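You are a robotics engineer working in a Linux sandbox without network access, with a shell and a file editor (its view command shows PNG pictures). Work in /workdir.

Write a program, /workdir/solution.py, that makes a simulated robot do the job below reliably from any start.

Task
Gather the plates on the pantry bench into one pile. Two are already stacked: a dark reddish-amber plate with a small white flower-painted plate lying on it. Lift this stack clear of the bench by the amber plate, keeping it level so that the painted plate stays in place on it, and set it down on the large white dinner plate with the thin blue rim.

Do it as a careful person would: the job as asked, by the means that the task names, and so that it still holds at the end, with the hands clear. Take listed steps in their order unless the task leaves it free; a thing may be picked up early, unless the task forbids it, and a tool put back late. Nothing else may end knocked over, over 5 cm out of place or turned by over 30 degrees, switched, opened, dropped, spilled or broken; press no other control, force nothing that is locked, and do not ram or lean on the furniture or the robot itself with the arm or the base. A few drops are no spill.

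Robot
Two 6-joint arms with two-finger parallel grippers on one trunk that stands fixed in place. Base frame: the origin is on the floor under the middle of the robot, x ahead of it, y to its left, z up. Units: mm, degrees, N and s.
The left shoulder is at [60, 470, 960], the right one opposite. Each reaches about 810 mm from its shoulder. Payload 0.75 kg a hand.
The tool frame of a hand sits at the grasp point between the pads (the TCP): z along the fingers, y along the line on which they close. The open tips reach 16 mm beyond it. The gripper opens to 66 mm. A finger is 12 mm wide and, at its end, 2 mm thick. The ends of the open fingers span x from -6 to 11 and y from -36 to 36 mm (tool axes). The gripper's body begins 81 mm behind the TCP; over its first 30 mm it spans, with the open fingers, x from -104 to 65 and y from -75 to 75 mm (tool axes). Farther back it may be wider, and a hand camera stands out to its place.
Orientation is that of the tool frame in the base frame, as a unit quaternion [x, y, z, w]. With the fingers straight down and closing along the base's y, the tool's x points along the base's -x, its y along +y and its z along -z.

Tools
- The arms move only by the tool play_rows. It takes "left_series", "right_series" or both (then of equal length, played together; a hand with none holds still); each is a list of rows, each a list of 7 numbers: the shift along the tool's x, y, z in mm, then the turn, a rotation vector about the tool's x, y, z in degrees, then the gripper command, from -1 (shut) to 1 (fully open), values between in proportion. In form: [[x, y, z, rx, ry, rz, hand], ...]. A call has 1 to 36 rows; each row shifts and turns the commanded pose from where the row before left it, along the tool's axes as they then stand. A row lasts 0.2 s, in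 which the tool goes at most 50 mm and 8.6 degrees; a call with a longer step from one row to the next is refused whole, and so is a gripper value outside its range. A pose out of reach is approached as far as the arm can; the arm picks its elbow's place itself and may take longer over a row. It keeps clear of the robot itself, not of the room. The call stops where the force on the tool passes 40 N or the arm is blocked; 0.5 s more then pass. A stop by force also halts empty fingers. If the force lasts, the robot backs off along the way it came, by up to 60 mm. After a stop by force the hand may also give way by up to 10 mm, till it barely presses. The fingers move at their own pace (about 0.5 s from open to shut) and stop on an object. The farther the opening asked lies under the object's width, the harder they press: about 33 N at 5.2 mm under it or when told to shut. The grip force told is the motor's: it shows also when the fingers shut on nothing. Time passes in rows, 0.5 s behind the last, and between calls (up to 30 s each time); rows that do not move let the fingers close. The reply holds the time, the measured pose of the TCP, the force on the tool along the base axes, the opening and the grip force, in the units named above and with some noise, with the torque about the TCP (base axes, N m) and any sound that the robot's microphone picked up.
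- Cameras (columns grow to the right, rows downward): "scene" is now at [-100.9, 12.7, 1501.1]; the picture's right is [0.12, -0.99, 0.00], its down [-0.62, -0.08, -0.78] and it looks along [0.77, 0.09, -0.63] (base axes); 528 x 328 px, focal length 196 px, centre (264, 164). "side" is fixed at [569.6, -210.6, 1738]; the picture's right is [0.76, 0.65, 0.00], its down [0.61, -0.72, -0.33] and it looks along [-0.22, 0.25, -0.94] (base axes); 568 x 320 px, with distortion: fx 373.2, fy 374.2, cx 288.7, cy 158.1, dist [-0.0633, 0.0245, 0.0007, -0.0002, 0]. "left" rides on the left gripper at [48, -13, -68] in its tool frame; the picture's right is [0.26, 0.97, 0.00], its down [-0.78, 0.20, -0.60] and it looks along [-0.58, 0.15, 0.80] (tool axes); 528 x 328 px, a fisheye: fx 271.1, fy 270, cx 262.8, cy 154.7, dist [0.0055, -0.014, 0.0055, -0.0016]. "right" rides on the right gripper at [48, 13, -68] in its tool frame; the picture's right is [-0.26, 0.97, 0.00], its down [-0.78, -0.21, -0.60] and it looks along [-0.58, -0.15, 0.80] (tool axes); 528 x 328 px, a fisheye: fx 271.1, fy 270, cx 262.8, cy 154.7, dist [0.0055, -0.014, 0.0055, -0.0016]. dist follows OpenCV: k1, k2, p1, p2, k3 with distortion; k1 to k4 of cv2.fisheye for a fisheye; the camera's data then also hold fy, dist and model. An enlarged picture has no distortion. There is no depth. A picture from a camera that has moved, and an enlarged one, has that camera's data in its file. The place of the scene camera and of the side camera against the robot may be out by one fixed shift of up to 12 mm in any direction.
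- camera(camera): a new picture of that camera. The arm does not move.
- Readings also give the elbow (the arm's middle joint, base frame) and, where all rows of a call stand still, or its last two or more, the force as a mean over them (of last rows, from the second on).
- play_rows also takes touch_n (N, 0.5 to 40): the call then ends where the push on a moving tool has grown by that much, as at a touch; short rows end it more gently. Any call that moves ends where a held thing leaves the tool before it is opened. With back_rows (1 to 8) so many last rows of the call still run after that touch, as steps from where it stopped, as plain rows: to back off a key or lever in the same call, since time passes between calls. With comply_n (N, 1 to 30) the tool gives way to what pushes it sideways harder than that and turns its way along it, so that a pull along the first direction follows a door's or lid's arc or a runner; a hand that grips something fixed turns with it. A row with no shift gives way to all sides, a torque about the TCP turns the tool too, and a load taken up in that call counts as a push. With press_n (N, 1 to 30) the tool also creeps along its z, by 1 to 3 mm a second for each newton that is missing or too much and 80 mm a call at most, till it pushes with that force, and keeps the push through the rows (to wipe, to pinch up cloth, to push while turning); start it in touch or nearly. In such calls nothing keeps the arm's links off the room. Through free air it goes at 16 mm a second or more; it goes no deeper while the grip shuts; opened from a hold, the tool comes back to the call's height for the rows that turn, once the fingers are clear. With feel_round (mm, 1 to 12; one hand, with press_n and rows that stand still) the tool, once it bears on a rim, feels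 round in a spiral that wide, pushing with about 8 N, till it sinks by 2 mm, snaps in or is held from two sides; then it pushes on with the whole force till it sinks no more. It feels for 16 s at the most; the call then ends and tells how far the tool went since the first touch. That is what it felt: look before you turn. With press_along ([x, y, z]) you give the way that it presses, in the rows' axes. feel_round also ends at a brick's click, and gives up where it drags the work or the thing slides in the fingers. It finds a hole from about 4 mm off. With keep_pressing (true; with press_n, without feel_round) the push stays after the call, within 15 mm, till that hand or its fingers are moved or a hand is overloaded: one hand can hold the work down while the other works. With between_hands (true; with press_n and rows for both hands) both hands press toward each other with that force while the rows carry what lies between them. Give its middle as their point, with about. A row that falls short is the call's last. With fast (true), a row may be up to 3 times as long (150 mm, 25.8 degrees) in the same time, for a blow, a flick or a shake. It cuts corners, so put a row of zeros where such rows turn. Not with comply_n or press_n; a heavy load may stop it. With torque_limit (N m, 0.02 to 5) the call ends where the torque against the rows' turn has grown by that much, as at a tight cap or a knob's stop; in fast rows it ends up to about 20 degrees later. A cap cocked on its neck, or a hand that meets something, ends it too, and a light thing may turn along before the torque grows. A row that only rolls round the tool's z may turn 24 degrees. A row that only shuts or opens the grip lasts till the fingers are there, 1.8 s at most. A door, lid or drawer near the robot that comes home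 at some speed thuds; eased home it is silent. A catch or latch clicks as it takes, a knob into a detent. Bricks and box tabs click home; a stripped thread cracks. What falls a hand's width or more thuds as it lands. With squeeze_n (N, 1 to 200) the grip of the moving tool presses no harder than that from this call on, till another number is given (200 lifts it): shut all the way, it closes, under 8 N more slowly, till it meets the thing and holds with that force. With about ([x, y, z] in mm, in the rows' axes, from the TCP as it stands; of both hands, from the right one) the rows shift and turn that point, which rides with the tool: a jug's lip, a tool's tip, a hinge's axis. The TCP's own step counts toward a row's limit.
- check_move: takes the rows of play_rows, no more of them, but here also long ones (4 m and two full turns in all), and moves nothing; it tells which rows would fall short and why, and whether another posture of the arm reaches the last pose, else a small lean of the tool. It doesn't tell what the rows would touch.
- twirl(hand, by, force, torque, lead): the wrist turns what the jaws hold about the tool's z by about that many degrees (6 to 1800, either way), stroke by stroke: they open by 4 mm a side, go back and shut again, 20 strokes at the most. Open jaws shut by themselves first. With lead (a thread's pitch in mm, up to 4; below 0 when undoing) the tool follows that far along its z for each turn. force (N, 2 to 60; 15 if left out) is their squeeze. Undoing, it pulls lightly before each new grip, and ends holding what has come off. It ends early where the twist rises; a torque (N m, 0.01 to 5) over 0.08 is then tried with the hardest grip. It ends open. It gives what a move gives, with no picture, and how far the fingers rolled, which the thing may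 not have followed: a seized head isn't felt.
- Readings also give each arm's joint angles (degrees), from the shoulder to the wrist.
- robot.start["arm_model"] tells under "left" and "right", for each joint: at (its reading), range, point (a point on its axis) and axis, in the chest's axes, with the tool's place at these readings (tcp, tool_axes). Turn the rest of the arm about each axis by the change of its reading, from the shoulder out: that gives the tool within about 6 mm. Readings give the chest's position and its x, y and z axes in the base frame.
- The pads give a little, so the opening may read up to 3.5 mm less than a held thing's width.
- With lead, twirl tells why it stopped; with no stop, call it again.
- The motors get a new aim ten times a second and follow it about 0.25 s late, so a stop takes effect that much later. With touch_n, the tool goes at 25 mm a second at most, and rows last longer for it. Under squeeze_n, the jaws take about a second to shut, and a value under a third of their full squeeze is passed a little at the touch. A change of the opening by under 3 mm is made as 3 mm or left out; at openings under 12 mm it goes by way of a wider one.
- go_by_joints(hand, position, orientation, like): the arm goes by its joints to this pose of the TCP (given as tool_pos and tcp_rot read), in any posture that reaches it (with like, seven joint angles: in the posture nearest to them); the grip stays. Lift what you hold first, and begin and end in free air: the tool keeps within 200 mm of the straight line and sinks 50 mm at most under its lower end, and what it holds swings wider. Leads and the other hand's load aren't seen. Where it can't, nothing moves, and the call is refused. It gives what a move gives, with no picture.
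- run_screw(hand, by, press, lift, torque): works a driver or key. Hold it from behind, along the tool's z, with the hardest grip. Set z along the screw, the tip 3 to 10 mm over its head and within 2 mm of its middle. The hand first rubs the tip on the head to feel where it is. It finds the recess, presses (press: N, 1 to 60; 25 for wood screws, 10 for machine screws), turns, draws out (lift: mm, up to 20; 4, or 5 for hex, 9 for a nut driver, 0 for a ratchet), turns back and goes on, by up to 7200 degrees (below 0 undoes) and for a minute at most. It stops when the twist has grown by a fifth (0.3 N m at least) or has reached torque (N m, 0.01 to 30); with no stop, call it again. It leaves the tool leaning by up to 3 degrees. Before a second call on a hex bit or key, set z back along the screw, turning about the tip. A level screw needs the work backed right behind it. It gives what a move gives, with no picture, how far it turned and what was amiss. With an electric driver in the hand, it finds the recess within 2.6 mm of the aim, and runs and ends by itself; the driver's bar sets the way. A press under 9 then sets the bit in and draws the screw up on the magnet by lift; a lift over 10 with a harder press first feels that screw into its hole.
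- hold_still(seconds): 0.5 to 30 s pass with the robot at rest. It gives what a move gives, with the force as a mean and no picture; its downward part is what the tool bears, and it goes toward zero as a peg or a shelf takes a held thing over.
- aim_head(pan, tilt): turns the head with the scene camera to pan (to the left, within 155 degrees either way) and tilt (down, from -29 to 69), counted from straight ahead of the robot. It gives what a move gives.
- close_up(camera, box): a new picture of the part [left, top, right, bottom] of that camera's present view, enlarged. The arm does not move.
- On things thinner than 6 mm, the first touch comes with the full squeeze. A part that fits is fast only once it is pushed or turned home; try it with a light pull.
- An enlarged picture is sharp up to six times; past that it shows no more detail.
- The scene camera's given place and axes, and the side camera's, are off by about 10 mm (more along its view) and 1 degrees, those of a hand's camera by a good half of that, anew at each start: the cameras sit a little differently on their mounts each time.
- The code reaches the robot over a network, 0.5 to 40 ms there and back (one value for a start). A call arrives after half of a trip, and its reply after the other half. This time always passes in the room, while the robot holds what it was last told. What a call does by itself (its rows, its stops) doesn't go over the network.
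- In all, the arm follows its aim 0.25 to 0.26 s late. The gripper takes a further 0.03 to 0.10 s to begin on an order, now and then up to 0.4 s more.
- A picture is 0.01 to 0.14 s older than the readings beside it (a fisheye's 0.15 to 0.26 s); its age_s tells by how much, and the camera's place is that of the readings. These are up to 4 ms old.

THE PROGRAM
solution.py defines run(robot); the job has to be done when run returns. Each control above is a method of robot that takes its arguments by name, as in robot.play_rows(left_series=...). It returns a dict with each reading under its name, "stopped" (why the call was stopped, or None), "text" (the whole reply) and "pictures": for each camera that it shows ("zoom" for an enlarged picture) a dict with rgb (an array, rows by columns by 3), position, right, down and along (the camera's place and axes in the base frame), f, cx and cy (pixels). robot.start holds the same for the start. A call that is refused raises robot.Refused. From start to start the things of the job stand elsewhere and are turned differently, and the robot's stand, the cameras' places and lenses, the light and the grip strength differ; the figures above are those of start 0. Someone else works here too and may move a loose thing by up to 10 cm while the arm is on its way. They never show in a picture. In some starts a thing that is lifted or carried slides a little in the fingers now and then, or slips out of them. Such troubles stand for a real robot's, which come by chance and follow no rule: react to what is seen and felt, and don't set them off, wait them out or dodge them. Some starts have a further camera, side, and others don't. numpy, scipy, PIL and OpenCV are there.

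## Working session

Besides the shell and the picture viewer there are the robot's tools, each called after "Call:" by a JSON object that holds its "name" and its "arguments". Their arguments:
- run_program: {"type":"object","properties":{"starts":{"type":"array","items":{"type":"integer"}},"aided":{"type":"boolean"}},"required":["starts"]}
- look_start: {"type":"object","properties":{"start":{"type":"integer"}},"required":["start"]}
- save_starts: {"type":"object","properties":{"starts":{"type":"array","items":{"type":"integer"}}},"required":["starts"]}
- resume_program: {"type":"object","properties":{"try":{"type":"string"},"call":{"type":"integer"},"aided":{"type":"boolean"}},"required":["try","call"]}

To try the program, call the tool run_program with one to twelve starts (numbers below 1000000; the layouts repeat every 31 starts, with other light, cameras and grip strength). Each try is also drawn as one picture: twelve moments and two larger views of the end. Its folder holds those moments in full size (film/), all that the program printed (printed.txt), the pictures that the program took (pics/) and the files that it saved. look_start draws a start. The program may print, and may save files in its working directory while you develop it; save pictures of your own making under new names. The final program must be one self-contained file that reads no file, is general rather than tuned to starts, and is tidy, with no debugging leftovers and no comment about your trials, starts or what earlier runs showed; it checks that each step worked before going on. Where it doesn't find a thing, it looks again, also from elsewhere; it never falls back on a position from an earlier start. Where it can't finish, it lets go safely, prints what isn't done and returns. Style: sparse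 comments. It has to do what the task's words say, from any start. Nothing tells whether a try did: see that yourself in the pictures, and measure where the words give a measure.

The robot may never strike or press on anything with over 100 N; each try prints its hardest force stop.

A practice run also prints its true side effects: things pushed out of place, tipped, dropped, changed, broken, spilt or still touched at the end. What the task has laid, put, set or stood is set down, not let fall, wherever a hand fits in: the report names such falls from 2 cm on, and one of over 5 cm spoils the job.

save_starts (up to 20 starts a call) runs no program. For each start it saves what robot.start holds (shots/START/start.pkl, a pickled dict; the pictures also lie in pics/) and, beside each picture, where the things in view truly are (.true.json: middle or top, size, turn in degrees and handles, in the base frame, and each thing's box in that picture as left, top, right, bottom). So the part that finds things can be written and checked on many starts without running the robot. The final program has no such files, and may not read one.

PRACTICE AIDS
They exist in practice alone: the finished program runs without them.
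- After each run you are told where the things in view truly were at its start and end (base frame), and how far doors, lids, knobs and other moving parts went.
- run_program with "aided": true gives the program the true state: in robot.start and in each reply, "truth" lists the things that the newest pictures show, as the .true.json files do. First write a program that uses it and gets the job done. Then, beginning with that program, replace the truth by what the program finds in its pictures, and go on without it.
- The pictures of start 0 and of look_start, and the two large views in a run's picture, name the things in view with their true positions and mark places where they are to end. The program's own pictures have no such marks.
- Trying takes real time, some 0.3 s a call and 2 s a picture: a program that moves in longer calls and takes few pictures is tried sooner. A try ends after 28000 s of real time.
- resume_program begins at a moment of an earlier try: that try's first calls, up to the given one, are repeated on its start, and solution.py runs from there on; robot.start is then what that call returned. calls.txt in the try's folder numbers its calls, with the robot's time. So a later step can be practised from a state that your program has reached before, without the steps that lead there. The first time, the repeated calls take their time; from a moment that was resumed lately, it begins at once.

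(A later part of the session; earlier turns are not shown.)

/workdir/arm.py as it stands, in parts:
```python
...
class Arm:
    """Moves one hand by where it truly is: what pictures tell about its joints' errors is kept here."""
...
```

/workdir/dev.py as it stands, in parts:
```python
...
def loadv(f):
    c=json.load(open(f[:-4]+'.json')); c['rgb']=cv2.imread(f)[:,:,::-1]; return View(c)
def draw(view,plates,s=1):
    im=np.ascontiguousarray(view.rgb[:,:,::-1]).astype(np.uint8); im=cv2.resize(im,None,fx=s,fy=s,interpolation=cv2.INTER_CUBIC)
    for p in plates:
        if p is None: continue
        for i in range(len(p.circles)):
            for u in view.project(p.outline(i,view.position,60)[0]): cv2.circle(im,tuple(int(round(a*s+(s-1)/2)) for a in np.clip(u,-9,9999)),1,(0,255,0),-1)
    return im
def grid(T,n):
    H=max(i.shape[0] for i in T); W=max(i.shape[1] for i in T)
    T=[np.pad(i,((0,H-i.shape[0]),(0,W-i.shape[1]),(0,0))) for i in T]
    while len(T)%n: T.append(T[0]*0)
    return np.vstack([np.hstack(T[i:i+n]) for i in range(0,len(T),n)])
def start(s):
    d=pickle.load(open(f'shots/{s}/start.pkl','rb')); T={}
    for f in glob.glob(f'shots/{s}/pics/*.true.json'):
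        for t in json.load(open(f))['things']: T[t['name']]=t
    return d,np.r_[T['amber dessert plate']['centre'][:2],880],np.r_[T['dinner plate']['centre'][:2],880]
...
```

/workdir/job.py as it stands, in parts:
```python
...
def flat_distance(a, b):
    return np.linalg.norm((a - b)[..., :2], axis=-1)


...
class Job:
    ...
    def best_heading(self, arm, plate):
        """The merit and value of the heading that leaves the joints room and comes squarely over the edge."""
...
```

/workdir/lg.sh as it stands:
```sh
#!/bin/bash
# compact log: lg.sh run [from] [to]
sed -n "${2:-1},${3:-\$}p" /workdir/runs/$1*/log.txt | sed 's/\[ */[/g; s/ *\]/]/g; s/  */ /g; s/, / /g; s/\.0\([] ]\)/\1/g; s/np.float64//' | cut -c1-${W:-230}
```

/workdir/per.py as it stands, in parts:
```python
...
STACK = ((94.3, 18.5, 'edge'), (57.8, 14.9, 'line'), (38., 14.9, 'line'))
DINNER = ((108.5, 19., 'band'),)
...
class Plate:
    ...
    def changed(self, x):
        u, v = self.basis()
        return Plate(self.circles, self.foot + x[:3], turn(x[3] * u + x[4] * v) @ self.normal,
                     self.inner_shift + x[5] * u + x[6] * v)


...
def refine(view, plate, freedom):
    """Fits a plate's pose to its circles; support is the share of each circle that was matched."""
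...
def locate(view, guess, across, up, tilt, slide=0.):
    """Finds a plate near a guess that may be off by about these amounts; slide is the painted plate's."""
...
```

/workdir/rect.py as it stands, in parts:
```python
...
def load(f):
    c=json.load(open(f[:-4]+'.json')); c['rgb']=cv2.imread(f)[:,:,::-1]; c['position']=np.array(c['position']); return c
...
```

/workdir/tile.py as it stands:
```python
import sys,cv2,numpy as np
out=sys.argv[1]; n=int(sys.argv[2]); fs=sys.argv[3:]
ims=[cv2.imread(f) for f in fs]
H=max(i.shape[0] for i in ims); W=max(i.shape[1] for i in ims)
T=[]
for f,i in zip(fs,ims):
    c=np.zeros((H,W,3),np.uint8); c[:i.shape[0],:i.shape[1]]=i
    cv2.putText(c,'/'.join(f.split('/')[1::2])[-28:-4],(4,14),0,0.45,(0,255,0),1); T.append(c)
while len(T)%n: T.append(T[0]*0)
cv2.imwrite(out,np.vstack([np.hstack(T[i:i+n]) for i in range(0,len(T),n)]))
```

Call:
{"name": "run_program", "arguments": {"starts": [0,13,19], "aided": true}}

```text
start 0: the program ran to its end; ended at 132 s after 101 calls; force stops 0; side effects: none; picture: runs/011_start0/film.png
truly, at the start (base frame, mm): amber dessert plate middle [450.0, -114.0, 891.0], turned 90.0 degrees; dinner plate middle [542.0, 164.0, 892.0], turned 133.0 degrees; painted plate middle [450.0, -114.0, 891.0], turned 90.0 degrees; clay wine jug middle [450.0, 482.0, 945.0], turned -90.0 degrees; beaker of coffee beans middle [470.0, -424.0, 923.0], turned -90.0 degrees; coffee mill crank middle [643.0, -300.0, 1022.0], turned to 0.0 degrees (shut 0.0, open 360.0)
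truly, at the end (base frame, mm): amber dessert plate middle [540.0, 158.0, 896.0], turned 101.0 degrees; dinner plate middle [542.0, 159.0, 892.0], turned 127.0 degrees; lid middle [450.0, -600.0, 1004.0], turned -90.0 degrees; clay wine jug middle [450.0, 482.0, 945.0], turned -90.0 degrees; beaker of coffee beans middle [470.0, -424.0, 923.0], turned -90.0 degrees; screw jar of lentils middle [450.0, -600.0, 944.0], turned -90.0 degrees; lid middle [450.0, -750.0, 1004.0], turned -90.0 degrees; wine cask tap middle [110.0, 725.0, 912.0], turned to 0.0 degrees (shut 0.0, open 90.0); coffee mill crank middle [643.0, -300.0, 1022.0], turned to 0.0 degrees (shut 0.0, open 360.0); meat mincer crank middle [643.0, 550.0, 1022.0], turned to 0.0 degrees (shut 0.0, open 360.0); screw jar of chickpeas middle [450.0, -750.0, 944.0], turned -90.0 degrees; steel oil can middle [450.0, 734.0, 943.0], turned -90.0 degrees
truly, parts that move: coffee mill crank turns from 0 (shut) to 360 (open) degrees: 0 at the start, 0 to 0 on the way, 0 at the end; meat mincer crank turns from 0 (shut) to 360 (open) degrees: 0 at the start, 0 to 0 on the way, 0 at the end; wine cask tap turns from 0 (shut) to 90 (open) degrees: 0 at the start, 0 to 0 on the way, 0 at the end; burger press ram slides from 0 (shut) to 85 (open) mm: 0 at the start, 0 to 0 on the way, 0 at the end; burger press lever turns from 0 (shut) to 100 (open) degrees: 0 at the start, 0 to 0 on the way, 0 at the end
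The stack lies on the dinner plate.
{'tilt': 5, 'calls': 101, 'top': 918.0, 't': 129.7, 'seen_tilt': 2.4}

start 13: the program ran to its end; ended at 133 s after 102 calls; force stops 0; side effects: none; picture: runs/011_start13/film.png
truly, at the start (base frame, mm): amber dessert plate middle [527.0, -90.0, 891.0], turned 90.0 degrees; dinner plate middle [440.0, 183.0, 892.0], turned 122.0 degrees; lid middle [400.0, -650.0, 1004.0], turned -90.0 degrees; lid middle [400.0, -800.0, 1004.0], turned -90.0 degrees; screw jar of lentils middle [400.0, -650.0, 944.0], turned -90.0 degrees; screw jar of chickpeas middle [400.0, -800.0, 944.0], turned -90.0 degrees; lid middle [400.0, -950.0, 1004.0], turned -90.0 degrees; screw jar of rice middle [400.0, -950.0, 944.0], turned -90.0 degrees; clay wine jug middle [400.0, 432.0, 945.0], turned -90.0 degrees; scale needle middle [664.0, -800.0, 985.0], turned to 0.0 degrees (shut -20.0, open 320.0); beaker of coffee beans middle [547.0, -400.0, 923.0], turned -90.0 degrees; painted plate middle [527.0, -90.0, 891.0], turned 90.0 degrees; scale pan middle [730.0, -800.0, 1132.0], slid to 0.0 (shut -1.0, open 21.0); coffee mill crank middle [593.0, -350.0, 1022.0], turned to 0.0 degrees (shut 0.0, open 360.0); burger press ram middle [730.0, 150.0, 1045.0], slid to 0.0 (shut 0.0, open 85.0); meat mincer crank middle [593.0, 500.0, 1022.0], turned to 0.0 degrees (shut 0.0, open 360.0)
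truly, at the end (base frame, mm): amber dessert plate middle [440.0, 184.0, 896.0], turned 107.0 degrees; dinner plate middle [440.0, 183.0, 892.0], turned 122.0 degrees; clay wine jug middle [400.0, 432.0, 945.0], turned -90.0 degrees; lid middle [400.0, -650.0, 1004.0], turned -90.0 degrees; screw jar of lentils middle [400.0, -650.0, 944.0], turned -90.0 degrees; meat mincer crank middle [593.0, 500.0, 1022.0], turned to 0.0 degrees (shut 0.0, open 360.0); coffee mill crank middle [593.0, -350.0, 1022.0], turned to 0.0 degrees (shut 0.0, open 360.0); steel oil can middle [400.0, 684.0, 943.0], turned -90.0 degrees; beaker of coffee beans middle [547.0, -400.0, 923.0], turned -90.0 degrees; wine cask tap middle [60.0, 675.0, 912.0], turned to 0.0 degrees (shut 0.0, open 90.0); painted plate middle [440.0, 184.0, 896.0], turned 107.0 degrees; lid middle [400.0, -800.0, 1004.0], turned -90.0 degrees
truly, parts that move: scale needle turns from -20 (shut) to 320 (open) degrees: 0 at the start, 0 to 0 on the way, 0 at the end; scale pan slides from -1 (shut) to 21 (open) mm: 0 at the start, 0 to 0 on the way, 0 at the end; coffee mill crank turns from 0 (shut) to 360 (open) degrees: 0 at the start, 0 to 0 on the way, 0 at the end; burger press ram slides from 0 (shut) to 85 (open) mm: 0 at the start, 0 to 0 on the way, 0 at the end; meat mincer crank turns from 0 (shut) to 360 (open) degrees: 0 at the start, 0 to 0 on the way, 0 at the end; wine cask tap turns from 0 (shut) to 90 (open) degrees: 0 at the start, 0 to 0 on the way, 0 at the end
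The stack lies on the dinner plate.
{'tilt': 8, 'calls': 102, 'top': 918.0, 't': 131.7, 'seen_tilt': 6.7}

start 19: the program ran to its end; ended at 466 s after 344 calls; force stops 0; side effects: none; picture: runs/011_start19/film.png
truly, at the start (base frame, mm): amber dessert plate middle [400.0, -236.0, 891.0], turned 90.0 degrees; dinner plate middle [466.0, 53.0, 892.0], turned 58.0 degrees; painted plate middle [400.0, -236.0, 891.0], turned 90.0 degrees; coffee mill crank middle [593.0, -350.0, 1022.0], turned to 0.0 degrees (shut 0.0, open 360.0); beaker of coffee beans middle [420.0, -546.0, 923.0], turned -90.0 degrees; clay wine jug middle [400.0, 431.0, 945.0], turned -90.0 degrees; lid middle [400.0, -650.0, 1004.0], turned -90.0 degrees; screw jar of lentils middle [400.0, -650.0, 944.0], turned -90.0 degrees
truly, at the end (base frame, mm): amber dessert plate middle [387.0, -220.0, 891.0], turned 88.0 degrees; dinner plate middle [466.0, 53.0, 892.0], turned 58.0 degrees; clay wine jug middle [400.0, 431.0, 945.0], turned -90.0 degrees; lid middle [400.0, -650.0, 1004.0], turned -90.0 degrees; beaker of coffee beans middle [420.0, -546.0, 923.0], turned -90.0 degrees; screw jar of lentils middle [400.0, -650.0, 944.0], turned -90.0 degrees; meat mincer crank middle [593.0, 500.0, 1022.0], turned to 0.0 degrees (shut 0.0, open 360.0); coffee mill crank middle [593.0, -350.0, 1022.0], turned to 0.0 degrees (shut 0.0, open 360.0); painted plate middle [390.0, -220.0, 891.0], turned 89.0 degrees; steel oil can middle [400.0, 683.0, 943.0], turned -90.0 degrees; lid middle [400.0, -800.0, 1004.0], turned -90.0 degrees
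truly, parts that move: coffee mill crank turns from 0 (shut) to 360 (open) degrees: 0 at the start, 0 to 0 on the way, 0 at the end; meat mincer crank turns from 0 (shut) to 360 (open) degrees: 0 at the start, 0 to 0 on the way, 0 at the end; wine cask tap turns from 0 (shut) to 90 (open) degrees: 0 at the start, 0 to 0 on the way, 0 at the end
transfer: a pose is out of reach
transfer: a pose is out of reach
transfer: a pose is out of reach
transfer: a pose is out of reach
transfer: a pose is out of reach
Not done: the stack is not seen to lie on the dinner plate.
{'tilt': 16, 'calls': 344, 'top': 934.0, 't': 464.1, 'seen_tilt': 6.5}
```

```bash
cd /workdir && W=240 ./lg.sh 011_start0 14 70 | sed 's/err \[[^]]*\]//; s/droop //'
```

```text
== grasp 27 heading -15 edge 339.8849173792743 bench 879.0202117018264 stack [472.3 -104.7 878.5] dinner [564.1 173.2 879.] [0.98] ('left' (1.0) [0.15 0.93 0.43 0.2 0.34 0.28])
 40 move x2 goal [400.8 -85.5 893.9] p19 miss [-0.8 -0.2 -1.3] [-0.1 0. 0.2] gap 3.8 F [0.5 -3.5 -1.2 24] [0. -1.2 -0.5 -0.2 -0. -0.4] T[451 -114 892] 2 878 D[542 164]
 42 move x2 goal [400.8 -85.5 895.2] p15 miss [0.2 -0.2 0.6] [0.1 -0. -0.1] gap 3.8 F [-2.3 5.3 0.2 23.3] [-0. -1.2 -0.7 -0.5 -0. -0.4] T[450 -115 892] 1 879 D[542 164]
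 46 move x4 goal [400.8 -85.5 900.] p11 miss [-0.3 0.1 3.2] [-0. 0. -0.1] gap 3.8 F [-0.1 -2.9 -6.2 24.6] [-0. -2.3 -0.6 -0.8 -0.1 -0.1] T[451 -115 897] 2 882 D[542 164]
 48 move x2 goal [400.8 -85.5 913.9] p9 miss [0.4 0.7 -0.7] [0. -0.1 0.1] gap 3.8 F [1.1 -15.1 -6.6 24.6] [-0.1 -2.5 -0.5 -0.8 -0.1 -0.1] T[451 -115 916] 3 900 D[542 164]
 49 LOOK r74 h13.5 p10.8 fix [2. -0.2 0.2] [0.3 0.1 0.9] sup [] [0.61 1 1] stack [474.2 -106. 904.3] [-2.4 -0.2] [-1.9 0.4]  T[451 -115 916] 3 900 D[542 164]
 50 move x1 goal [400.8 -85.5 929.5] p11 miss [-0.1 -0.1 0.7] [0.2 -0.1 0.1] gap 4.1 F [1.9 -4.7 -5.7 24.9] [-0.1 -2.5 -0.5 -0.8 -0.2 -0.2] T[449 -114 927] 0 916 D[542 164]
 51 LOOK r74 h13.5 p10.1 fix [1.8 -0.2 -0.2] [-0.1 0.1 -0.1] sup [] [0.57 1 1] stack [474.1 -104.9 914.] [0.9 -0.1] [-3.4 0.2]  T[449 -114 927] 0 916 D[542 164]
== lift None heading -15 edge 339.8849173792743 bench 879.0202117018264 stack [474.1 -104.9 914.] dinner [564.1 173.2 879.] [0.98] ('left' (1.0) [0.14 1.19 0.45 0.19 0.29 0.29])
 53 move x1 goal [406.9 -35.4 929.5] p10 miss [-0.1 0.1 -2.5] [0.3 0.1 0.3] gap 4.1 F [-0.6 2 -3.9 25] [-0. -2.3 -0.4 -1. -0.3 0.] T[457 -44 930] 0 918 D[542 164]
 54 LOOK r74 h13.5 p10.1 fix [2.2 1.2 -0.9] [-0.5 0.7 -0.1] sup [] [0.48 1 1] stack [483.1 -35. 916.1] [1.1 0.5] [-3.9 -0.9]  T[457 -44 930] 0 918 D[542 164]
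 56 move x2 goal [413.6 34.2 929.5] p10 miss [0.2 0.7 -2.3] [-0.2 -0.2 0.3] gap 4.1 F [1.9 -12.6 -5.3 25.8] [-0.1 -2. -0.3 -1.1 -0.3 -0.2] T[463 23 931] 1 918 D[542 164]
 57 LOOK r74 h13.5 p10.1 fix [1.3 -0. -0.1] [-0.3 0.1 -0.3] sup [] [0.49 1 1] stack [488.8 33.1 917.8] [0.3 0.6] [-4.5 -1.8]  T[463 24 931] 1 918 D[542 164]
 58 move x1 goal [420.4 103.7 929.5] p10 miss [-0.8 1.2 -2.1] [-0.2 -0.1 0.1] gap 4.1 F [2.2 -4.8 -4.8 25.3] [-0. -2. -0.2 -1. -0.3 -0.2] T[471 93 932] 2 917 D[542 164]
 59 LOOK r74 h13.5 p10.1 fix [1.5 0.4 0.7] [-0.1 -0.1 -0.2] sup [] [0.44 1 1] stack [496.8 102.8 918.8] [-0. 0.4] [-4.8 -2.2]  T[471 93 932] 2 917 D[542 164]
 61 move x2 goal [427.1 173.2 929.5] p10 miss [0.2 -0.5 -0.1] [0.2 -0. 0.] gap 4.6 F [0 2.7 -4.2 26.3] [-0. -1.5 -0.4 -0.8 -0.5 0.] T[478 163 925] 1 911 D[542 164]
 62 LOOK r74 h13.5 p9.1 fix [2.6 0.1 -1.6] [-0.5 -0. -0.] sup [] [0.44 1 1] stack [503.3 173.8 911.7] [2. 0.] [-4. -2.6]  T[478 163 925] 1 911 D[542 164]
 64 move x1 goal [427.1 173.2 915.5] p9 miss [0.3 1.1 -1.4] [-0.2 -0.2 0.2] gap 4.3 F [-0.4 -0.6 -5.4 26.2] [-0.1 -1.5 -0.4 -0.7 -0.5 -0.1] T[475 161 916] 1 902 D[542 164]
 65 LOOK r74 h13.5 p9.7 fix [-0.4 -0.3 0.] [-0.5 0.2 -0.2] sup [] [0.42 1 1] stack [500.5 171.3 903.5] [0. 0.4] [-3.9 -2.4]  T[475 161 916] 1 902 D[542 164]
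 68 move x3 goal [427.1 173.2 903.5] p12 miss [0.2 0.7 -1.2] [-0.2 -0.1 0.2] gap 3.8 F [0 -6.5 -2.8 23.7] [-0.3 -1.1 -0.2 -0.3 -0.3 0.] T[476 162 908] 4 890 D[538 162]
 70 move x2 goal [427.1 173.2 903.5] p16 miss [-0.3 0.4 -1.9] [-0.6 -0.1 -0.1] gap 3.8 F [-4.4 6.4 0.9 24.4] [-0.2 -0.7 -0.3 -0.3 -0.2 -0.] T[477 163 908] 3 890 D[538 161]
 72 move x2 goal [427.1 173.2 903.5] p22 miss [1.5 0.6 0.6] [-0.2 -0.1 -0.3] gap 5.5 F [-1.6 1.4 0.3 14.1] [-0.2 -0.4 -0.3 -0. 0.1 -0.] T[476 163 907] 5 887 D[537 160]
 75 move x3 goal [427.1 173.2 902.8] p30 miss [-0.4 0.8 -0.8] [-0.3 -0.1 -0.4] gap 7.5 F [0.3 -5.9 3.3 12.9] [-0.4 -0.2 0.1 0.3 0.2 -0.1] T[479 162 908] 5 888 D[537 160]
 hand blind
== deliver None heading 0 edge 339.8849173792743 bench 879.0202117018264 stack [505.4 172.8 894.] dinner [564.1 173.2 879.] [0.78] ('left' (1.0) [0.23 0.85 0.41 0.39 0.37 0.28])
 79 move x1 goal [431.4 172.8 915.6] p38 miss [-0.6 0.1 -0.6] [0.1 -0.1 0.3] gap 7.5 F [3.9 -4.7 5.5 14] [-0.3 -0.1 0.1 0.2 0.1 -0.1] T[483 163 907] 4 888 D[540 159]
 82 move x3 goal [450.9 173. 910.7] p38 miss [-0.3 0.5 -1.4] [-0.2 -0.1 0.1] gap 8.1 F [-1 0.9 8.2 14.1] [-0.3 0.3 0. 0.4 0.2 -0.] T[502 162 906] 2 891 D[540 159]
 85 move x3 goal [470.5 173.1 904.7] p38 miss [-1.9 -0.1 -2.6] [-0.2 0. 0.3] gap 7.5 F [1.2 0.3 10.6 11.6] [-0.3 0.4 0.1 0.6 0.4 -0.1] T[522 162 899] 3 881 D[542 159]
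 86 move x1 goal [490.1 173.2 900.1] p38 miss [0.4 3.5 -4.1] [-0.4 -0.4 0.3] gap 8.1 F [-3.3 -2.6 11.3 12.7] [-0.3 0.4 0.1 0.6 0.4 -0.1] T[540 158 897] 1 883 D[542 159]
 hand blind
== centre None heading 0 edge 339.8849173792743 bench 879.0202117018264 stack [566.2 169.3 882.7] dinner [563.9 167.9 879.] [0.84] ('left' (1.0) [0.21 1.02 0.41 0.23 0.44 0.3])
 91 move x1 goal [491.8 169.7 906.8] p38 miss [-0.1 0.6 -1.2] [-0.2 -0. 0.6] gap 16.2 F [-0.8 3.3 -1.7 0.6] [-0.1 -1.3 -0.4 -0.4 -0.1 -0.2] T[540 157 897] 2 883 D[542 159]
 93 move x2 goal [476.8 169.9 912.2] p38 miss [0.6 -0.7 -0.4] [0.2 0.1 -0.1] gap 15.9 F [0.3 1.5 -1.9 0] [-0.3 -1.3 -0.3 -0.5 0.1 0.1] T[540 158 896] 0 885 D[542 159]
 95 move x2 goal [446.8 170.2 923.] p38 miss [-0.6 -0.3 1.2] [0.1 0.1 -0.] gap 15.9 F [2 0.2 -1.4 0] [-0.2 -1.2 -0.2 -0.4 0.2 -0.1] T[540 158 896] 0 885 D[542 159]
 96 move x1 goal [441.8 170.3 1069.3] p38 miss [1.8 -1.5 -0.7] [-0.1 -0. 0.] gap 15.9 F [-2.7 6.4 -5.6 0] [-0.3 -1. -0.4 -0.3 0.2 -0.2] T[540 158 896] 0 885 D[542 159]
== withdraw None heading 0 edge 339.8849173792743 bench 879.0202117018264 stack [566.2 169.3 882.7] dinner [563.9 167.9 879.] [0.84] ('left' (1.0) [0.15 0.84 0.58 0.29 0.35 0.33])
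== survey None heading 0 edge 339.8849173792743 bench 879.0202117018264 stack [560.3 166.3 884.6] dinner [563.5 167.6 879.] [1] None
```

```bash
cd /workdir && W=240 ./lg.sh 011_start19 1 36 | sed 's/droop //'
```

```text
== survey None heading None edge 267.96548304516193 bench 884.7775071589608 stack [394. -236.6 884.8] dinner [463.6 51.5 884.8] [1] None
 12 move x1 goal [273.8 -116.4 994.8] p35 miss [-0.6 -0.6 1.7] [0.3 0.1 0.1] gap 65.9 F [-0.8 6.1 -3.1 0] [0. -1.1 -0.5 -0.4 0.1 0.] T[400 -236 891] 0 880 D[466 53]
 15 LOOK r177.1 h109.5 p36.5 fix [-2.7 7.2 1.1] [-1.2 -0.7 -1.5] sup [0.64 0.54 0.95] [0.93 1 1] stack [394. -236.6 884.8] [-0. -0.] [0.1 0.] err [0.1 -0.4 0.3 1.3 -1.4 0.4 -1.8 2.4 2.9] T[400 -236 891] 0 880 D[466 53]
 16 move x1 goal [298.5 -141.1 939.8] p35 miss [0.6 0.4 1.3] [0.1 0.2 -0.3] gap 21.6 F [-1.5 11.9 -1.8 0] [-0.1 -1.2 -0.4 -0.5 0.2 0.2] T[400 -236 891] 0 880 D[466 53]
 19 LOOK r134.8 h52.4 p35.5 fix [1.2 1.2 -1.9] [-0.4 0.3 0.2] sup [0.42 0.43 0.62] [0.85 1 1] stack [394. -236.6 884.7] [-0. -0.] [0.1 0.1] err [-0.1 -0.4 0.4 2. -1. -0.5 -1.1 3.1 3.3] T[400 -236 891] 0 880 D[466 53]
 21 move x1 goal [312. -154.6 914.7] p37 miss [-0.7 -0.3 1.1] [-0. 0. -0.] gap 21.6 F [-1.3 10.7 -0.8 0] [-0. -1.2 -0.5 -0.3 0.1 0.] T[400 -236 891] 0 880 D[466 53]
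 24 LOOK r115.3 h29.8 p36.8 fix [0.5 -0. 0.9] [0.1 0.1 0.1] sup [0.36 0.39 0.62] [0.82 0.96 1] stack [394. -236.6 884.7] [-0. -0.] [0.1 0.1] err [-0.1 -0.5 0.5 1.9 -0.8 -0.6 -0.9 3. 3.3] T[400 -236 891] 0 880 D[466 53]
 27 move x3 goal [314.8 -157.4 900.8] p37 miss [0.7 0.9 -0.2] [-0.2 -0.1 -0.1] gap 21.6 F [-0.7 -1.8 0.1 0] [-0. -1.2 -0.5 0. -0. -0.3] T[400 -236 891] 0 880 D[466 53]
 30 LOOK r112.1 h15.9 p36.9 fix [0. 0. -0.3] [-0. 0. -0.] sup [0.28 0.36 0.57] [0.86 0.98 1] stack [394.2 -236.7 884.5] [-0. -0.1] [0.1 0.1] err [-0.1 -0.5 0.6 2. -0.8 -0.6 -0.8 2.9 3.2] T[400 -236 891] 0 880 D[466 53]
 31 move x1 goal [326.3 -168.9 900.] p37 miss [-0.2 -1.3 0.5] [0.1 0. 0.] gap 21.6 F [-2.3 10.1 -0.8 0] [0. -1.1 -0.7 0. -0. -0.3] T[400 -236 891] 0 880 D[466 53]
 32 move x1 goal [338.3 -180.8 899.5] p37 miss [-0.8 -0.5 -0.4] [0. -0. -0.2] gap 21.6 F [-1.3 9.8 0 0.2] [0.1 -1.1 -0.7 -0. -0.1 -0.1] T[400 -236 891] 0 880 D[466 53]
 35 LOOK r78.8 h15.2 p37.1 fix [0.6 0.2 0.4] [0. 0.1 0.] sup [0.35 0.18 0.69] [0.78 0.78 0.88] stack [393.9 -236.5 884.9] [0. -0.] [0.1 0.1] err [-0.2 -0.5 0.7 2. -0.6 -0.6 -0.6 3. 3.7] T[400 -236 891] 0 880 D[466 53]
 36 move x1 goal [339.4 -182. 897.1] p37 miss [-0.6 0.7 -0.6] [-0.1 0.1 0.4] gap 9.5 F [-0.4 6.6 0.8 14.4] [0.1 -1.2 -0.5 -0. -0.1 -0.2] T[401 -237 891] 0 880 D[466 53]
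== grasp 37 heading -45 edge 267.96548304516193 bench 884.7775071589608 stack [393.9 -236.5 884.9] dinner [463.6 51.5 884.8] [0.77] ('left' (0.90625) [0.18 0.83 0.49 0.3 0.27 0.44])
 37 move x1 goal [321.7 -164.4 897.1] p37 miss [-1.3 -0.3 -0.2] [-0.1 0.1 -0.1] gap 9.5 F [-1.6 12.3 -1.8 13.8] [0.1 -1.2 -0.5 0.1 -0.1 -0.3] T[384 -219 891] 0 880 D[466 53]
 40 LOOK r77.8 h11.9 p36.8 fix [0.3 0.4 -1.1] [-0.1 -0.1 0.] sup [0.32 0.22 0.72] [0.82 0.84 0.91] stack [378.3 -219.1 884.8] [0. -0.] [0. 0.1] err [-0.2 -0.5 0.7 2. -0.7 -0.7 -0.4 3.2 3.2] T[384 -219 891] 0 880 D[466 53]
 43 move x3 goal [323.3 -164.1 907.2] p31 miss [0.9 1. -0.9] [-0.4 0. 0.1] gap 5.9 F [2.7 -8.8 -3.6 15.5] [0.1 -1.7 -0.5 0.5 -0.2 -0.8] T[384 -219 895] 4 874 D[466 53]
 44 move x1 goal [323.3 -164.1 918.9] p25 miss [0.5 -0.3 1.2] [0.2 0.2 -0.1] gap 4.3 F [0.1 -2.7 -2 11] [0.1 -1.8 -0.5 0.3 -0. -0.6] T[382 -217 898] 8 868 D[466 53]
 48 move x4 goal [323.3 -164.1 930.3] p19 miss [0.4 0.2 -1.1] [-0.3 0.1 0.1] gap 4.6 F [-1.1 1 -3.7 22.8] [0. -2.4 -0.8 -0.2 -0.2 -0.4] T[383 -217 911] 8 881 D[466 53]
 50 move x2 goal [323.3 -164.1 937.6] p15 miss [0.1 -0.2 -0.3] [0.1 0.1 -0.2] gap 4.6 F [-0.3 -6.7 -4.9 22.3] [-0. -2.4 -0.5 -0.2 -0.4 -0.1] T[384 -217 921] 5 898 D[466 53]
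 51 move x1 goal [323.3 -164.1 944.7] p11 miss [0.2 0.1 -1.] [-0. -0.3 0.3] gap 4.9 F [3.6 -10.9 -3.3 22.4] [0. -2.3 -0.6 0. -0.5 -0.4] T[384 -218 935] 1 920 D[466 53]
 52 move x1 goal [323.3 -164.1 952.5] p6 miss [-0.8 -0.7 -0.4] [0.1 0.2 0.1] gap 4.9 F [-0.7 3.4 -5.1 22.7] [0. -2.3 -0.6 -0.3 -0.5 -0.2] T[386 -217 947] 2 930 D[466 53]
 53 LOOK r77.8 h13.5 p8.4 fix [0.6 0.2 -2.3] [0.6 -0.4 0.6] sup [] [0.92 1 1] stack [380.7 -217.9 940.6] [-2.2 1.4] [0.4 -0.3] err [-0.2 -0.1 0.6 1.6 -1.6 -0.8 -0.6 2.9 1.9] T[386 -217 947] 2 930 D[466 53]
 54 move x1 goal [323.3 -164. 951.2] p8 miss [1. 0.1 2.8] [0.3 0. -0.1] gap 5.1 F [0.1 -6.4 -6.1 22.9] [0. -2.4 -0.6 -0.4 -0.5 -0.1] T[383 -219 940] 1 928 D[466 53]
 55 LOOK r77.8 h13.5 p8 fix [-0.3 -0. 0.1] [0.1 0. -0.] sup [] [0.92 1 1] stack [376.9 -219.1 934.2] [0.4 -0.5] [0.4 -0.3] err [-0.1 -0.1 0.6 1.5 -1.6 -0.7 -0.7 2.9 1.8] T[383 -219 941] 1 928 D[466 53]
== lift None heading -45 edge 267.96548304516193 bench 884.7775071589608 stack [376.9 -219.1 934.2] dinner [463.6 51.5 884.8] [0.77] ('left' (0.90625) [0.17 1.37 0.51 0.4 0.28 0.3])
 57 move x1 goal [318.7 -169.1 951.9] p8 miss [-0.2 -1.4 0.7] [0.3 0.4 0.2] gap 5.1 F [-2 13.5 -3.6 23.3] [0. -2.3 -0.7 -0.7 -0.4 0.] T[384 -217 942] 1 929 D[466 53]
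 58 move x1 goal [318.7 -169.1 943.] p12 miss [-1. -0.4 -0.4] [-0.2 0.2 0.2] gap 5.1 F [-0.4 -2.6 -4.6 23.4] [0. -2.3 -0.7 -0.6 -0.3 -0.2] T[383 -219 930] 5 909 D[466 53]
 59 move x1 goal [318.7 -169.1 935.8] p16 miss [-0.1 0.3 0.1] [0. -0. 0.1] gap 5.1 F [-0.3 -5.1 -5.4 22.8] [0. -2.4 -0.6 -0.7 -0.3 -0.2] T[381 -220 917] 9 886 D[466 53]
 63 move x4 goal [318.7 -169.1 904.4] p22 miss [0.4 1. -2.1] [-0.1 -0.2 0.] gap 4.3 F [0.7 -5.3 -2.4 11.9] [-0.1 -1.9 -0.4 -0.5 -0.2 0.2] T[382 -221 895] 5 873 D[466 53]
 64 move x1 goal [318.7 -169.1 903.6] p30 miss [-1.1 -1.1 -0.2] [0. 0.4 -0.1] gap 5.9 F [-1.6 7.6 -3 12.6] [-0.1 -1.9 -0.4 -0.6 0. 0.3] T[382 -221 895] 5 873 D[466 53]
 65 move x1 goal [321.7 -169.6 908.2] p30 miss [0.7 -0.6 1.9] [0.4 -0.2 0.2] gap 16.2 F [-2 15.6 -0.3 0.5] [0.1 -1.1 -0.8 -0.4 -0.2 0.] T[383 -222 894] 4 875 D[466 53]
 66 move x1 goal [310.2 -160. 913.6] p30 miss [-0.3 1.1 0.8] [-0.2 0.1 0.1] gap 15.9 F [1.3 0.5 -1.5 0.2] [0. -1.3 -0.6 -0.1 -0.1 -0.2] T[382 -221 891] 0 880 D[466 53]
 67 move x1 goal [287.1 -140.9 924.4] p30 miss [0.2 0.5 -0.7] [-0.2 0.2 0.1] gap 15.9 F [-0.7 -4.4 -1 0.1] [-0. -1.3 -0.5 -0.1 0.1 -0.3] T[382 -221 891] 0 880 D[466 53]
 68 move x1 goal [283.2 -137.7 1076.7] p30 miss [0.1 -0.6 -1.2] [-0.1 -0.2 0.3] gap 15.9 F [1.7 -17 5.4 0.1] [0. -1.2 -0.6 -0.1 -0. -0.4] T[382 -221 891] 0 880 D[466 53]
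== withdraw None heading -40 edge 267.96548304516193 bench 884.7775071589608 stack [378.3 -219.1 888.8] dinner [463.6 51.5 884.8] [0.93] ('left' (0.90625) [0.17 1.39 0.67 0.18 0.28 0.31])
```

```bash
cd /workdir && cat > merit.py <<'EOF'
exec(open('dev.py').read())
for f in ('kin.py','head.py','arm.py','job.py'): exec(open(f).read())
class R: pass
Arm.calibrate=lambda s,p:None
for s in range(31):
    d,a,b=start(s); r=R(); r.start=d
    j=Job(r); j.stack=Plate(STACK,a); j.dinner=Plate(DINNER,b); j.bench=880
    T={}
    for f in glob.glob(f'shots/{s}/pics/*.true.json'):
        for t in json.load(open(f))['things']: T[t['name']]=t
    j.edge=T['clay wine jug']['centre'][0]-130 if 'clay wine jug' in T else 0
    print(s,j.edge,a[:2],b[:2],'dist %.0f'%flat_distance(a,b),[[tuple(np.round(j.best_heading(arm,p)).tolist()) for p in (j.stack,j.dinner)] for arm in j.arms])
EOF
python3 merit.py; ls runs/011_start0/pics/*left.png
```

```text
0 320.0 [ 450. -114.] [542. 164.] dist 293 [[(18.0, -15.0), (22.0, 0.0)], [(22.0, -0.0), (7.0, 35.0)]]
1 270.0 [400.  24.] [410. 270.] dist 246 [[(20.0, -5.0), (22.0, 0.0)], [(20.0, 5.0), (-5.0, 45.0)]]
2 270.0 [448.  10.] [428. 276.] dist 267 [[(22.0, 0.0), (22.0, 0.0)], [(22.0, -0.0), (-inf, 0.0)]]
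3 320.0 [450. -46.] [462. 273.] dist 319 [[(21.0, 0.0), (22.0, 0.0)], [(22.0, -0.0), (-inf, 0.0)]]
4 320.0 [ 450. -155.] [474. 147.] dist 303 [[(14.0, -25.0), (22.0, 0.0)], [(22.0, -0.0), (14.0, 25.0)]]
5 270.0 [480. -40.] [387. 232.] dist 287 [[(21.0, 0.0), (20.0, -5.0)], [(22.0, -0.0), (8.0, 45.0)]]
6 270.0 [464. -40.] [390. 210.] dist 261 [[(22.0, 0.0), (20.0, -5.0)], [(22.0, -0.0), (11.0, 35.0)]]
7 270.0 [354. -40.] [399. 253.] dist 296 [[(19.0, -10.0), (22.0, 0.0)], [(19.0, 10.0), (2.0, 45.0)]]
8 270.0 [ 400. -112.] [453. 236.] dist 352 [[(18.0, -15.0), (22.0, 0.0)], [(21.0, -0.0), (2.0, 45.0)]]
9 270.0 [447. -90.] [422. 140.] dist 231 [[(19.0, -10.0), (22.0, 0.0)], [(22.0, -0.0), (16.0, 20.0)]]
10 270.0 [400. -33.] [438. 213.] dist 249 [[(20.0, -5.0), (22.0, 0.0)], [(20.0, 5.0), (8.0, 40.0)]]
11 270.0 [441. -90.] [453. 201.] dist 291 [[(19.0, -10.0), (22.0, 0.0)], [(22.0, -0.0), (10.0, 40.0)]]
12 270.0 [400. -72.] [402. 256.] dist 328 [[(20.0, -5.0), (22.0, 0.0)], [(20.0, 5.0), (1.0, 45.0)]]
13 270.0 [527. -90.] [440. 183.] dist 287 [[(18.0, -15.0), (22.0, 0.0)], [(22.0, -0.0), (12.0, 30.0)]]
14 0 [ 450. -152.] [488. 157.] dist 311 [[(14.0, -25.0), (22.0, 0.0)], [(22.0, -0.0), (13.0, 30.0)]]
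15 320.0 [547. -40.] [475. 240.] dist 289 [[(20.0, -5.0), (22.0, 0.0)], [(22.0, -0.0), (-3.0, 45.0)]]
16 270.0 [522.  10.] [444. 251.] dist 253 [[(22.0, 0.0), (22.0, 0.0)], [(22.0, -0.0), (-2.0, 45.0)]]
17 270.0 [ 400. -121.] [454. 207.] dist 332 [[(18.0, -15.0), (22.0, 0.0)], [(21.0, -0.0), (8.0, 40.0)]]
18 270.0 [400.  49.] [452. 309.] dist 265 [[(20.0, -5.0), (20.0, 5.0)], [(20.0, 5.0), (-inf, 0.0)]]
19 270.0 [ 400. -236.] [466.  53.] dist 296 [[(7.0, -45.0), (22.0, 0.0)], [(22.0, -0.0), (20.0, 5.0)]]
20 270.0 [400. -33.] [415. 241.] dist 274 [[(20.0, -5.0), (22.0, 0.0)], [(20.0, 5.0), (4.0, 45.0)]]
21 270.0 [470. -40.] [383. 236.] dist 289 [[(22.0, 0.0), (20.0, -5.0)], [(22.0, -0.0), (8.0, 45.0)]]
22 270.0 [ 400. -186.] [416. 167.] dist 353 [[(13.0, -30.0), (22.0, 0.0)], [(21.0, -0.0), (14.0, 25.0)]]
23 270.0 [ 400. -169.] [477.  87.] dist 267 [[(14.0, -25.0), (22.0, 0.0)], [(21.0, -0.0), (19.0, 10.0)]]
24 270.0 [490. -40.] [446. 244.] dist 287 [[(21.0, 0.0), (22.0, 0.0)], [(22.0, -0.0), (0.0, 45.0)]]
25 270.0 [400.   1.] [413. 267.] dist 266 [[(20.0, -5.0), (22.0, 0.0)], [(20.0, 5.0), (-4.0, 45.0)]]
26 270.0 [400. -82.] [438. 207.] dist 291 [[(19.0, -5.0), (22.0, 0.0)], [(20.0, 5.0), (10.0, 40.0)]]
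27 270.0 [400.  55.] [473. 321.] dist 276 [[(20.0, -5.0), (20.0, 5.0)], [(20.0, 5.0), (-inf, 0.0)]]
28 270.0 [400.  17.] [393. 255.] dist 238 [[(20.0, -5.0), (21.0, 0.0)], [(20.0, 5.0), (2.0, 45.0)]]
29 270.0 [ 400. -172.] [457. 198.] dist 374 [[(14.0, -25.0), (22.0, 0.0)], [(21.0, -0.0), (10.0, 40.0)]]
30 270.0 [486. -40.] [426. 204.] dist 251 [[(21.0, 0.0), (22.0, 0.0)], [(22.0, -0.0), (10.0, 40.0)]]
runs/011_start0/pics/000_left.png
runs/011_start0/pics/017_left.png
runs/011_start0/pics/022_left.png
runs/011_start0/pics/030_left.png
runs/011_start0/pics/037_left.png
runs/011_start0/pics/043_left.png
runs/011_start0/pics/093_left.png
runs/011_start0/pics/107_left.png
```

```bash
cd /workdir && ls runs/011_start0/pics/ | grep png | tr '\n' ' '; cd runs/011_start0/pics; python3 /workdir/tile.py /workdir/v/t.png 2 $PWD/093_left.png $PWD/107_left.png $(ls $PWD/*zoom.png | awk -F/ '$NF>"075"' | sed -n '1p;4p')
```

```text
000_left.png 000_right.png 000_scene.png 000_side.png 006_scene.png 007_zoom.png 008_zoom.png 009_zoom.png 010_zoom.png 011_zoom.png 015_zoom.png 017_left.png 020_zoom.png 022_left.png 023_zoom.png 028_zoom.png 030_left.png 035_zoom.png 037_left.png 041_zoom.png 043_left.png 058_zoom.png 060_zoom.png 061_zoom.png 064_zoom.png 067_zoom.png 070_zoom.png 073_zoom.png 074_zoom.png 077_zoom.png 091_zoom.png 093_left.png 104_zoom.png 107_left.png 108_zoom.png 118_zoom.png 119_zoom.png 120_zoom.png 121_zoom.png 
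```

View /workdir/v/t.png

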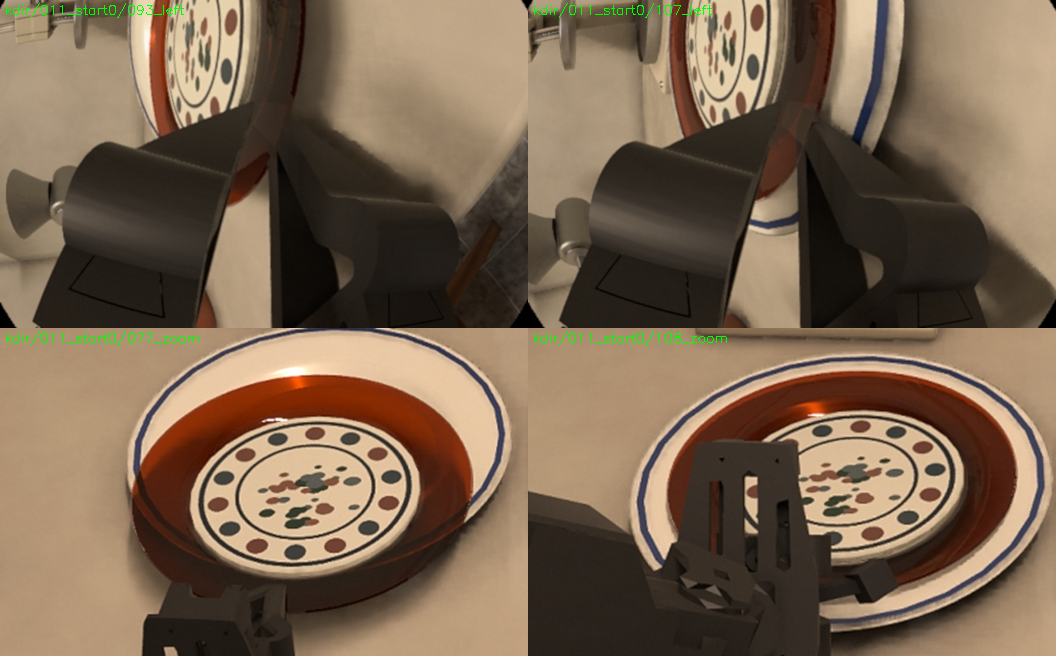

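```bash
cd /workdir && cat > c1.py <<'EOF'
exec(open('dev.py').read())
T=[]
for f,foot in (('058',(474,-106,904)),('060',(474,-105,914)),('070',(497,103,919)),('077',(500,171,903))):
    v=loadv(f'runs/011_start0/pics/{f}_zoom.png')
    p=locate(v,Plate(STACK,foot),10,10,4,1); print(f,p.foot,np.degrees(p.normal[:2]),p.inner_shift,np.round(p.support,2).tolist())
    q=locate(v,p,5,5,3,4); print(f,q.foot,np.degrees(q.normal[:2]),q.inner_shift,np.round(q.support,2).tolist())
    T.append(draw(v,[q],1.5))
cv2.imwrite('v/t.png',grid(T,2))
EOF
python3 c1.py
```

```text
058 [ 473.6 -111.6  904.7] [-2.3  0.3] [-2.   0.4 -0. ] [0.61, 1.0, 1.0]
058 [ 473.6 -111.6  904.7] [-2.3  0.3] [-2.   0.4 -0.1] [0.61, 1.0, 1.0]
060 [ 473.5 -110.4  914.3] [1.  0.5] [-3.5  0.2  0. ] [0.57, 1.0, 1.0]
060 [ 473.4 -110.4  914.3] [1.  0.5] [-3.4  0.2 -0. ] [0.57, 1.0, 1.0]
070 [496.   97.4 917.3] [0.1 0.9] [-4.7 -2.2 -0.1] [0.43, 1.0, 1.0]
070 [496.1  97.4 917.2] [0.  0.9] [-4.7 -2.2 -0.1] [0.43, 1.0, 1.0]
077 [499.7 165.8 901.2] [0.1 1. ] [-3.9 -2.4 -0. ] [0.42, 1.0, 1.0]
077 [499.8 165.8 901.2] [0.1 1. ] [-3.9 -2.4 -0. ] [0.42, 1.0, 1.0]
```

View /workdir/v/t.png

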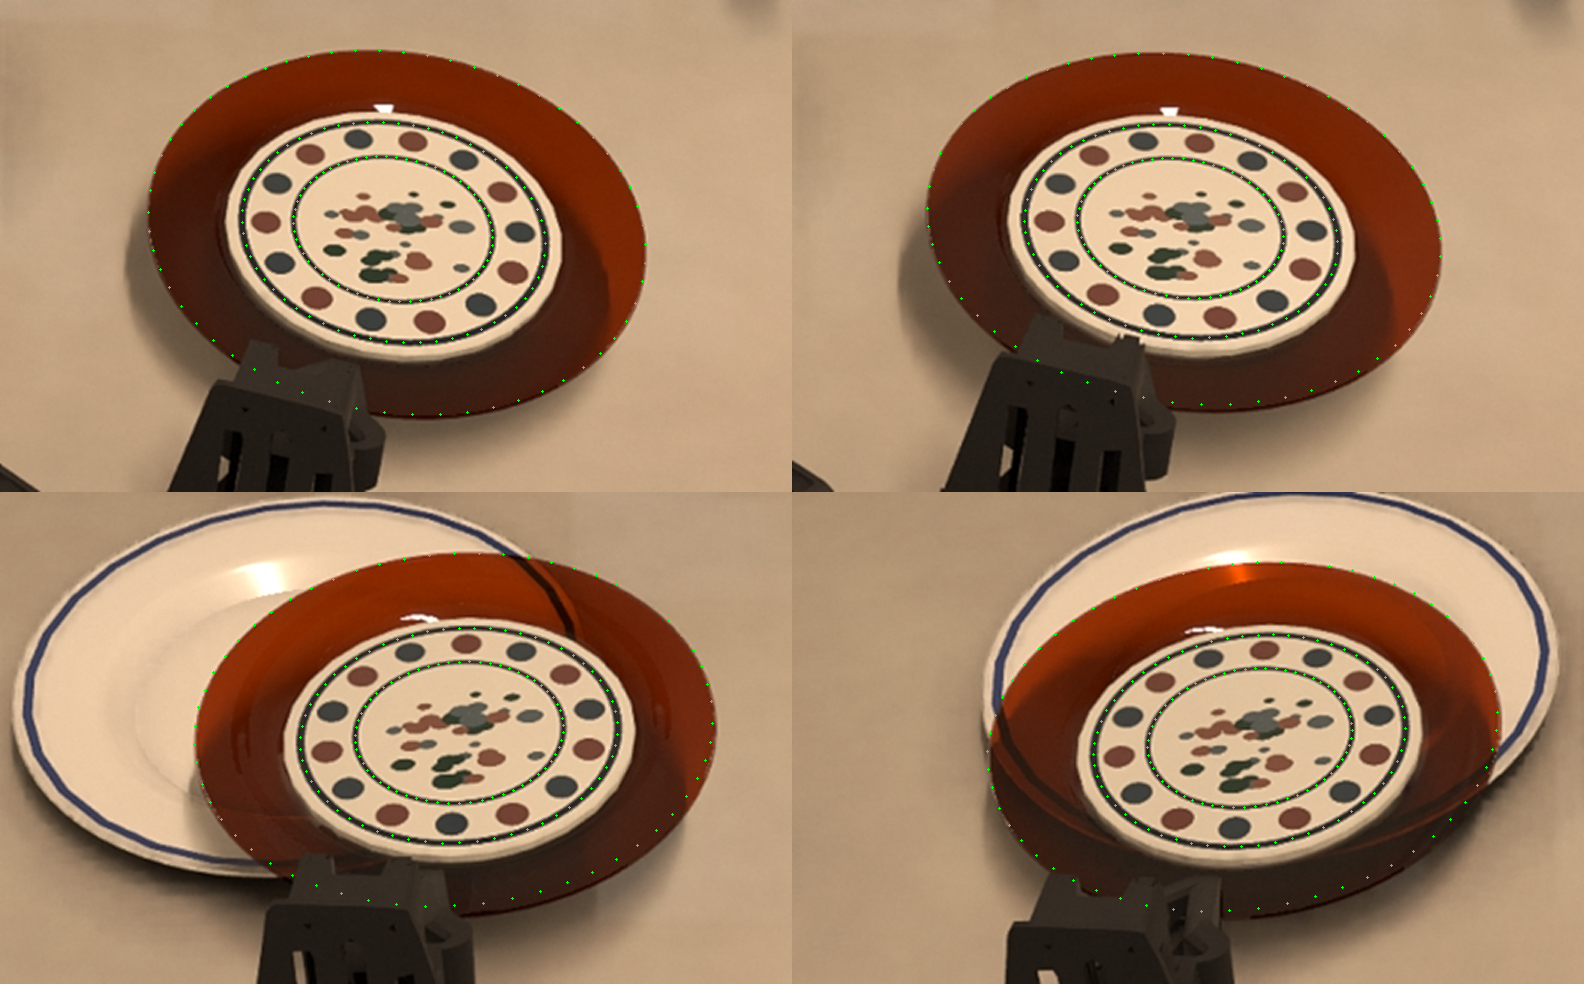

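```bash
cd /workdir && cat > c2.py <<'EOF'
exec(open('dev.py').read())
import sys
def sep(v,foot):
    p=locate(v,Plate(STACK,foot),12,12,4,3)
    if p.support.mean()<.4: return
    fr=np.array([5,5,5,4,4,0,0.])
    a=Plate(STACK[:1],p.foot,p.normal)
    a=max((refine(v,refine(v,a.changed(np.array([dx,0,0,t1,t2,0,0.])),fr),fr) for dx in (0,-3) for t1,t2 in ((0,0),(2,0),(-2,0),(0,2),(0,-2))),key=lambda q:q.support.sum())
    b=refine(v,Plate(STACK[1:],p.foot+p.inner_shift,p.normal),fr)
    d=(b.foot+14.9*b.normal)-(a.foot+14.9*a.normal)
    return 'amber',a.foot,np.degrees(a.normal[:2]),a.support.round(2).tolist(),'rel',d,np.degrees(b.normal-a.normal)[:2],'joint',p.inner_shift[:2],p.support.round(2).tolist()
for run,fs in (('011_start0',(('041',(472,-110,879)),('058',(474,-110,904)),('060',(474,-110,914)),('064',(483,-40,916)),('067',(489,28,917)),('070',(497,98,919)),('073',(503,168,912)),('077',(500,166,903)),('091',(505,167,894)),('104',(565,164,884)),('119',(560,161,884)))),):
    for f,foot in fs: print(f,*sep(loadv(f'runs/{run}/pics/{f}_zoom.png'),foot))
EOF
python3 c2.py
```

```text
041 amber [ 471.3 -110.4  879.2] [-0.   0.5] [0.88] rel [ 0.7 -0.1 -0.7] [0.1 0.1] joint [0.1 0.1] [0.88, 0.84, 0.82]
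058 amber [ 472.2 -111.3  905. ] [-3.1  0.5] [0.92] rel [-0.5  0.2 -0.3] [ 0.9 -0.1] joint [-2.1  0.4] [0.61, 1.0, 1.0]
060 amber [ 470.9 -110.1  915. ] [-0.3  0.4] [0.89] rel [-0.9  0.  -0.4] [1.4 0. ] joint [-3.5  0.2] [0.57, 1.0, 1.0]
064 amber [479.4 -40.6 916.5] [-0.2  0.5] [0.85] rel [-1.2 -0.6 -0.1] [1.5 0.6] joint [-3.9 -0.9] [0.48, 1.0, 1.0]
067 amber [484.7  27.1 917.6] [-1.2  0.2] [0.84] rel [-1.4 -1.  -0.2] [1.7 1. ] joint [-4.5 -1.8] [0.49, 1.0, 1.0]
070 amber [492.5  96.4 918. ] [-1.5 -0.1] [0.85] rel [-1.4 -1.1 -0.3] [1.7 1.1] joint [-4.8 -2.2] [0.43, 1.0, 1.0]
073 amber [499.7 166.9 909.7] [ 0.5 -0.5] [0.66] rel [-1.2 -1.   0.2] [1.7 1.2] joint [-4.  -2.6] [0.44, 1.0, 1.0]
077 amber [497.5 164.8 901.2] [-1.3 -0.2] [0.74] rel [-1.9 -1.3  0.6] [1.4 1.3] joint [-3.9 -2.4] [0.42, 1.0, 1.0]
091 amber [501.9 166.  891.9] [-4.9 -1.1] [0.76] rel [-2.3 -1.5  0.6] [1.6 1.5] joint [-4.4 -2.8] [0.42, 0.84, 0.92]
104 amber [561.  161.2 882.6] [1.4 0.1] [0.72] rel [ 0.3 -1.4 -1.1] [0.8 1.8] joint [-1.8 -2.9] [0.71, 0.31, 0.36]
119 amber [560.1 160.6 881.8] [0.1 0.5] [0.95] rel [ 0.2 -1.5 -1. ] [0.8 1.7] joint [-0.2 -1.2] [0.93, 0.52, 0.63]
```

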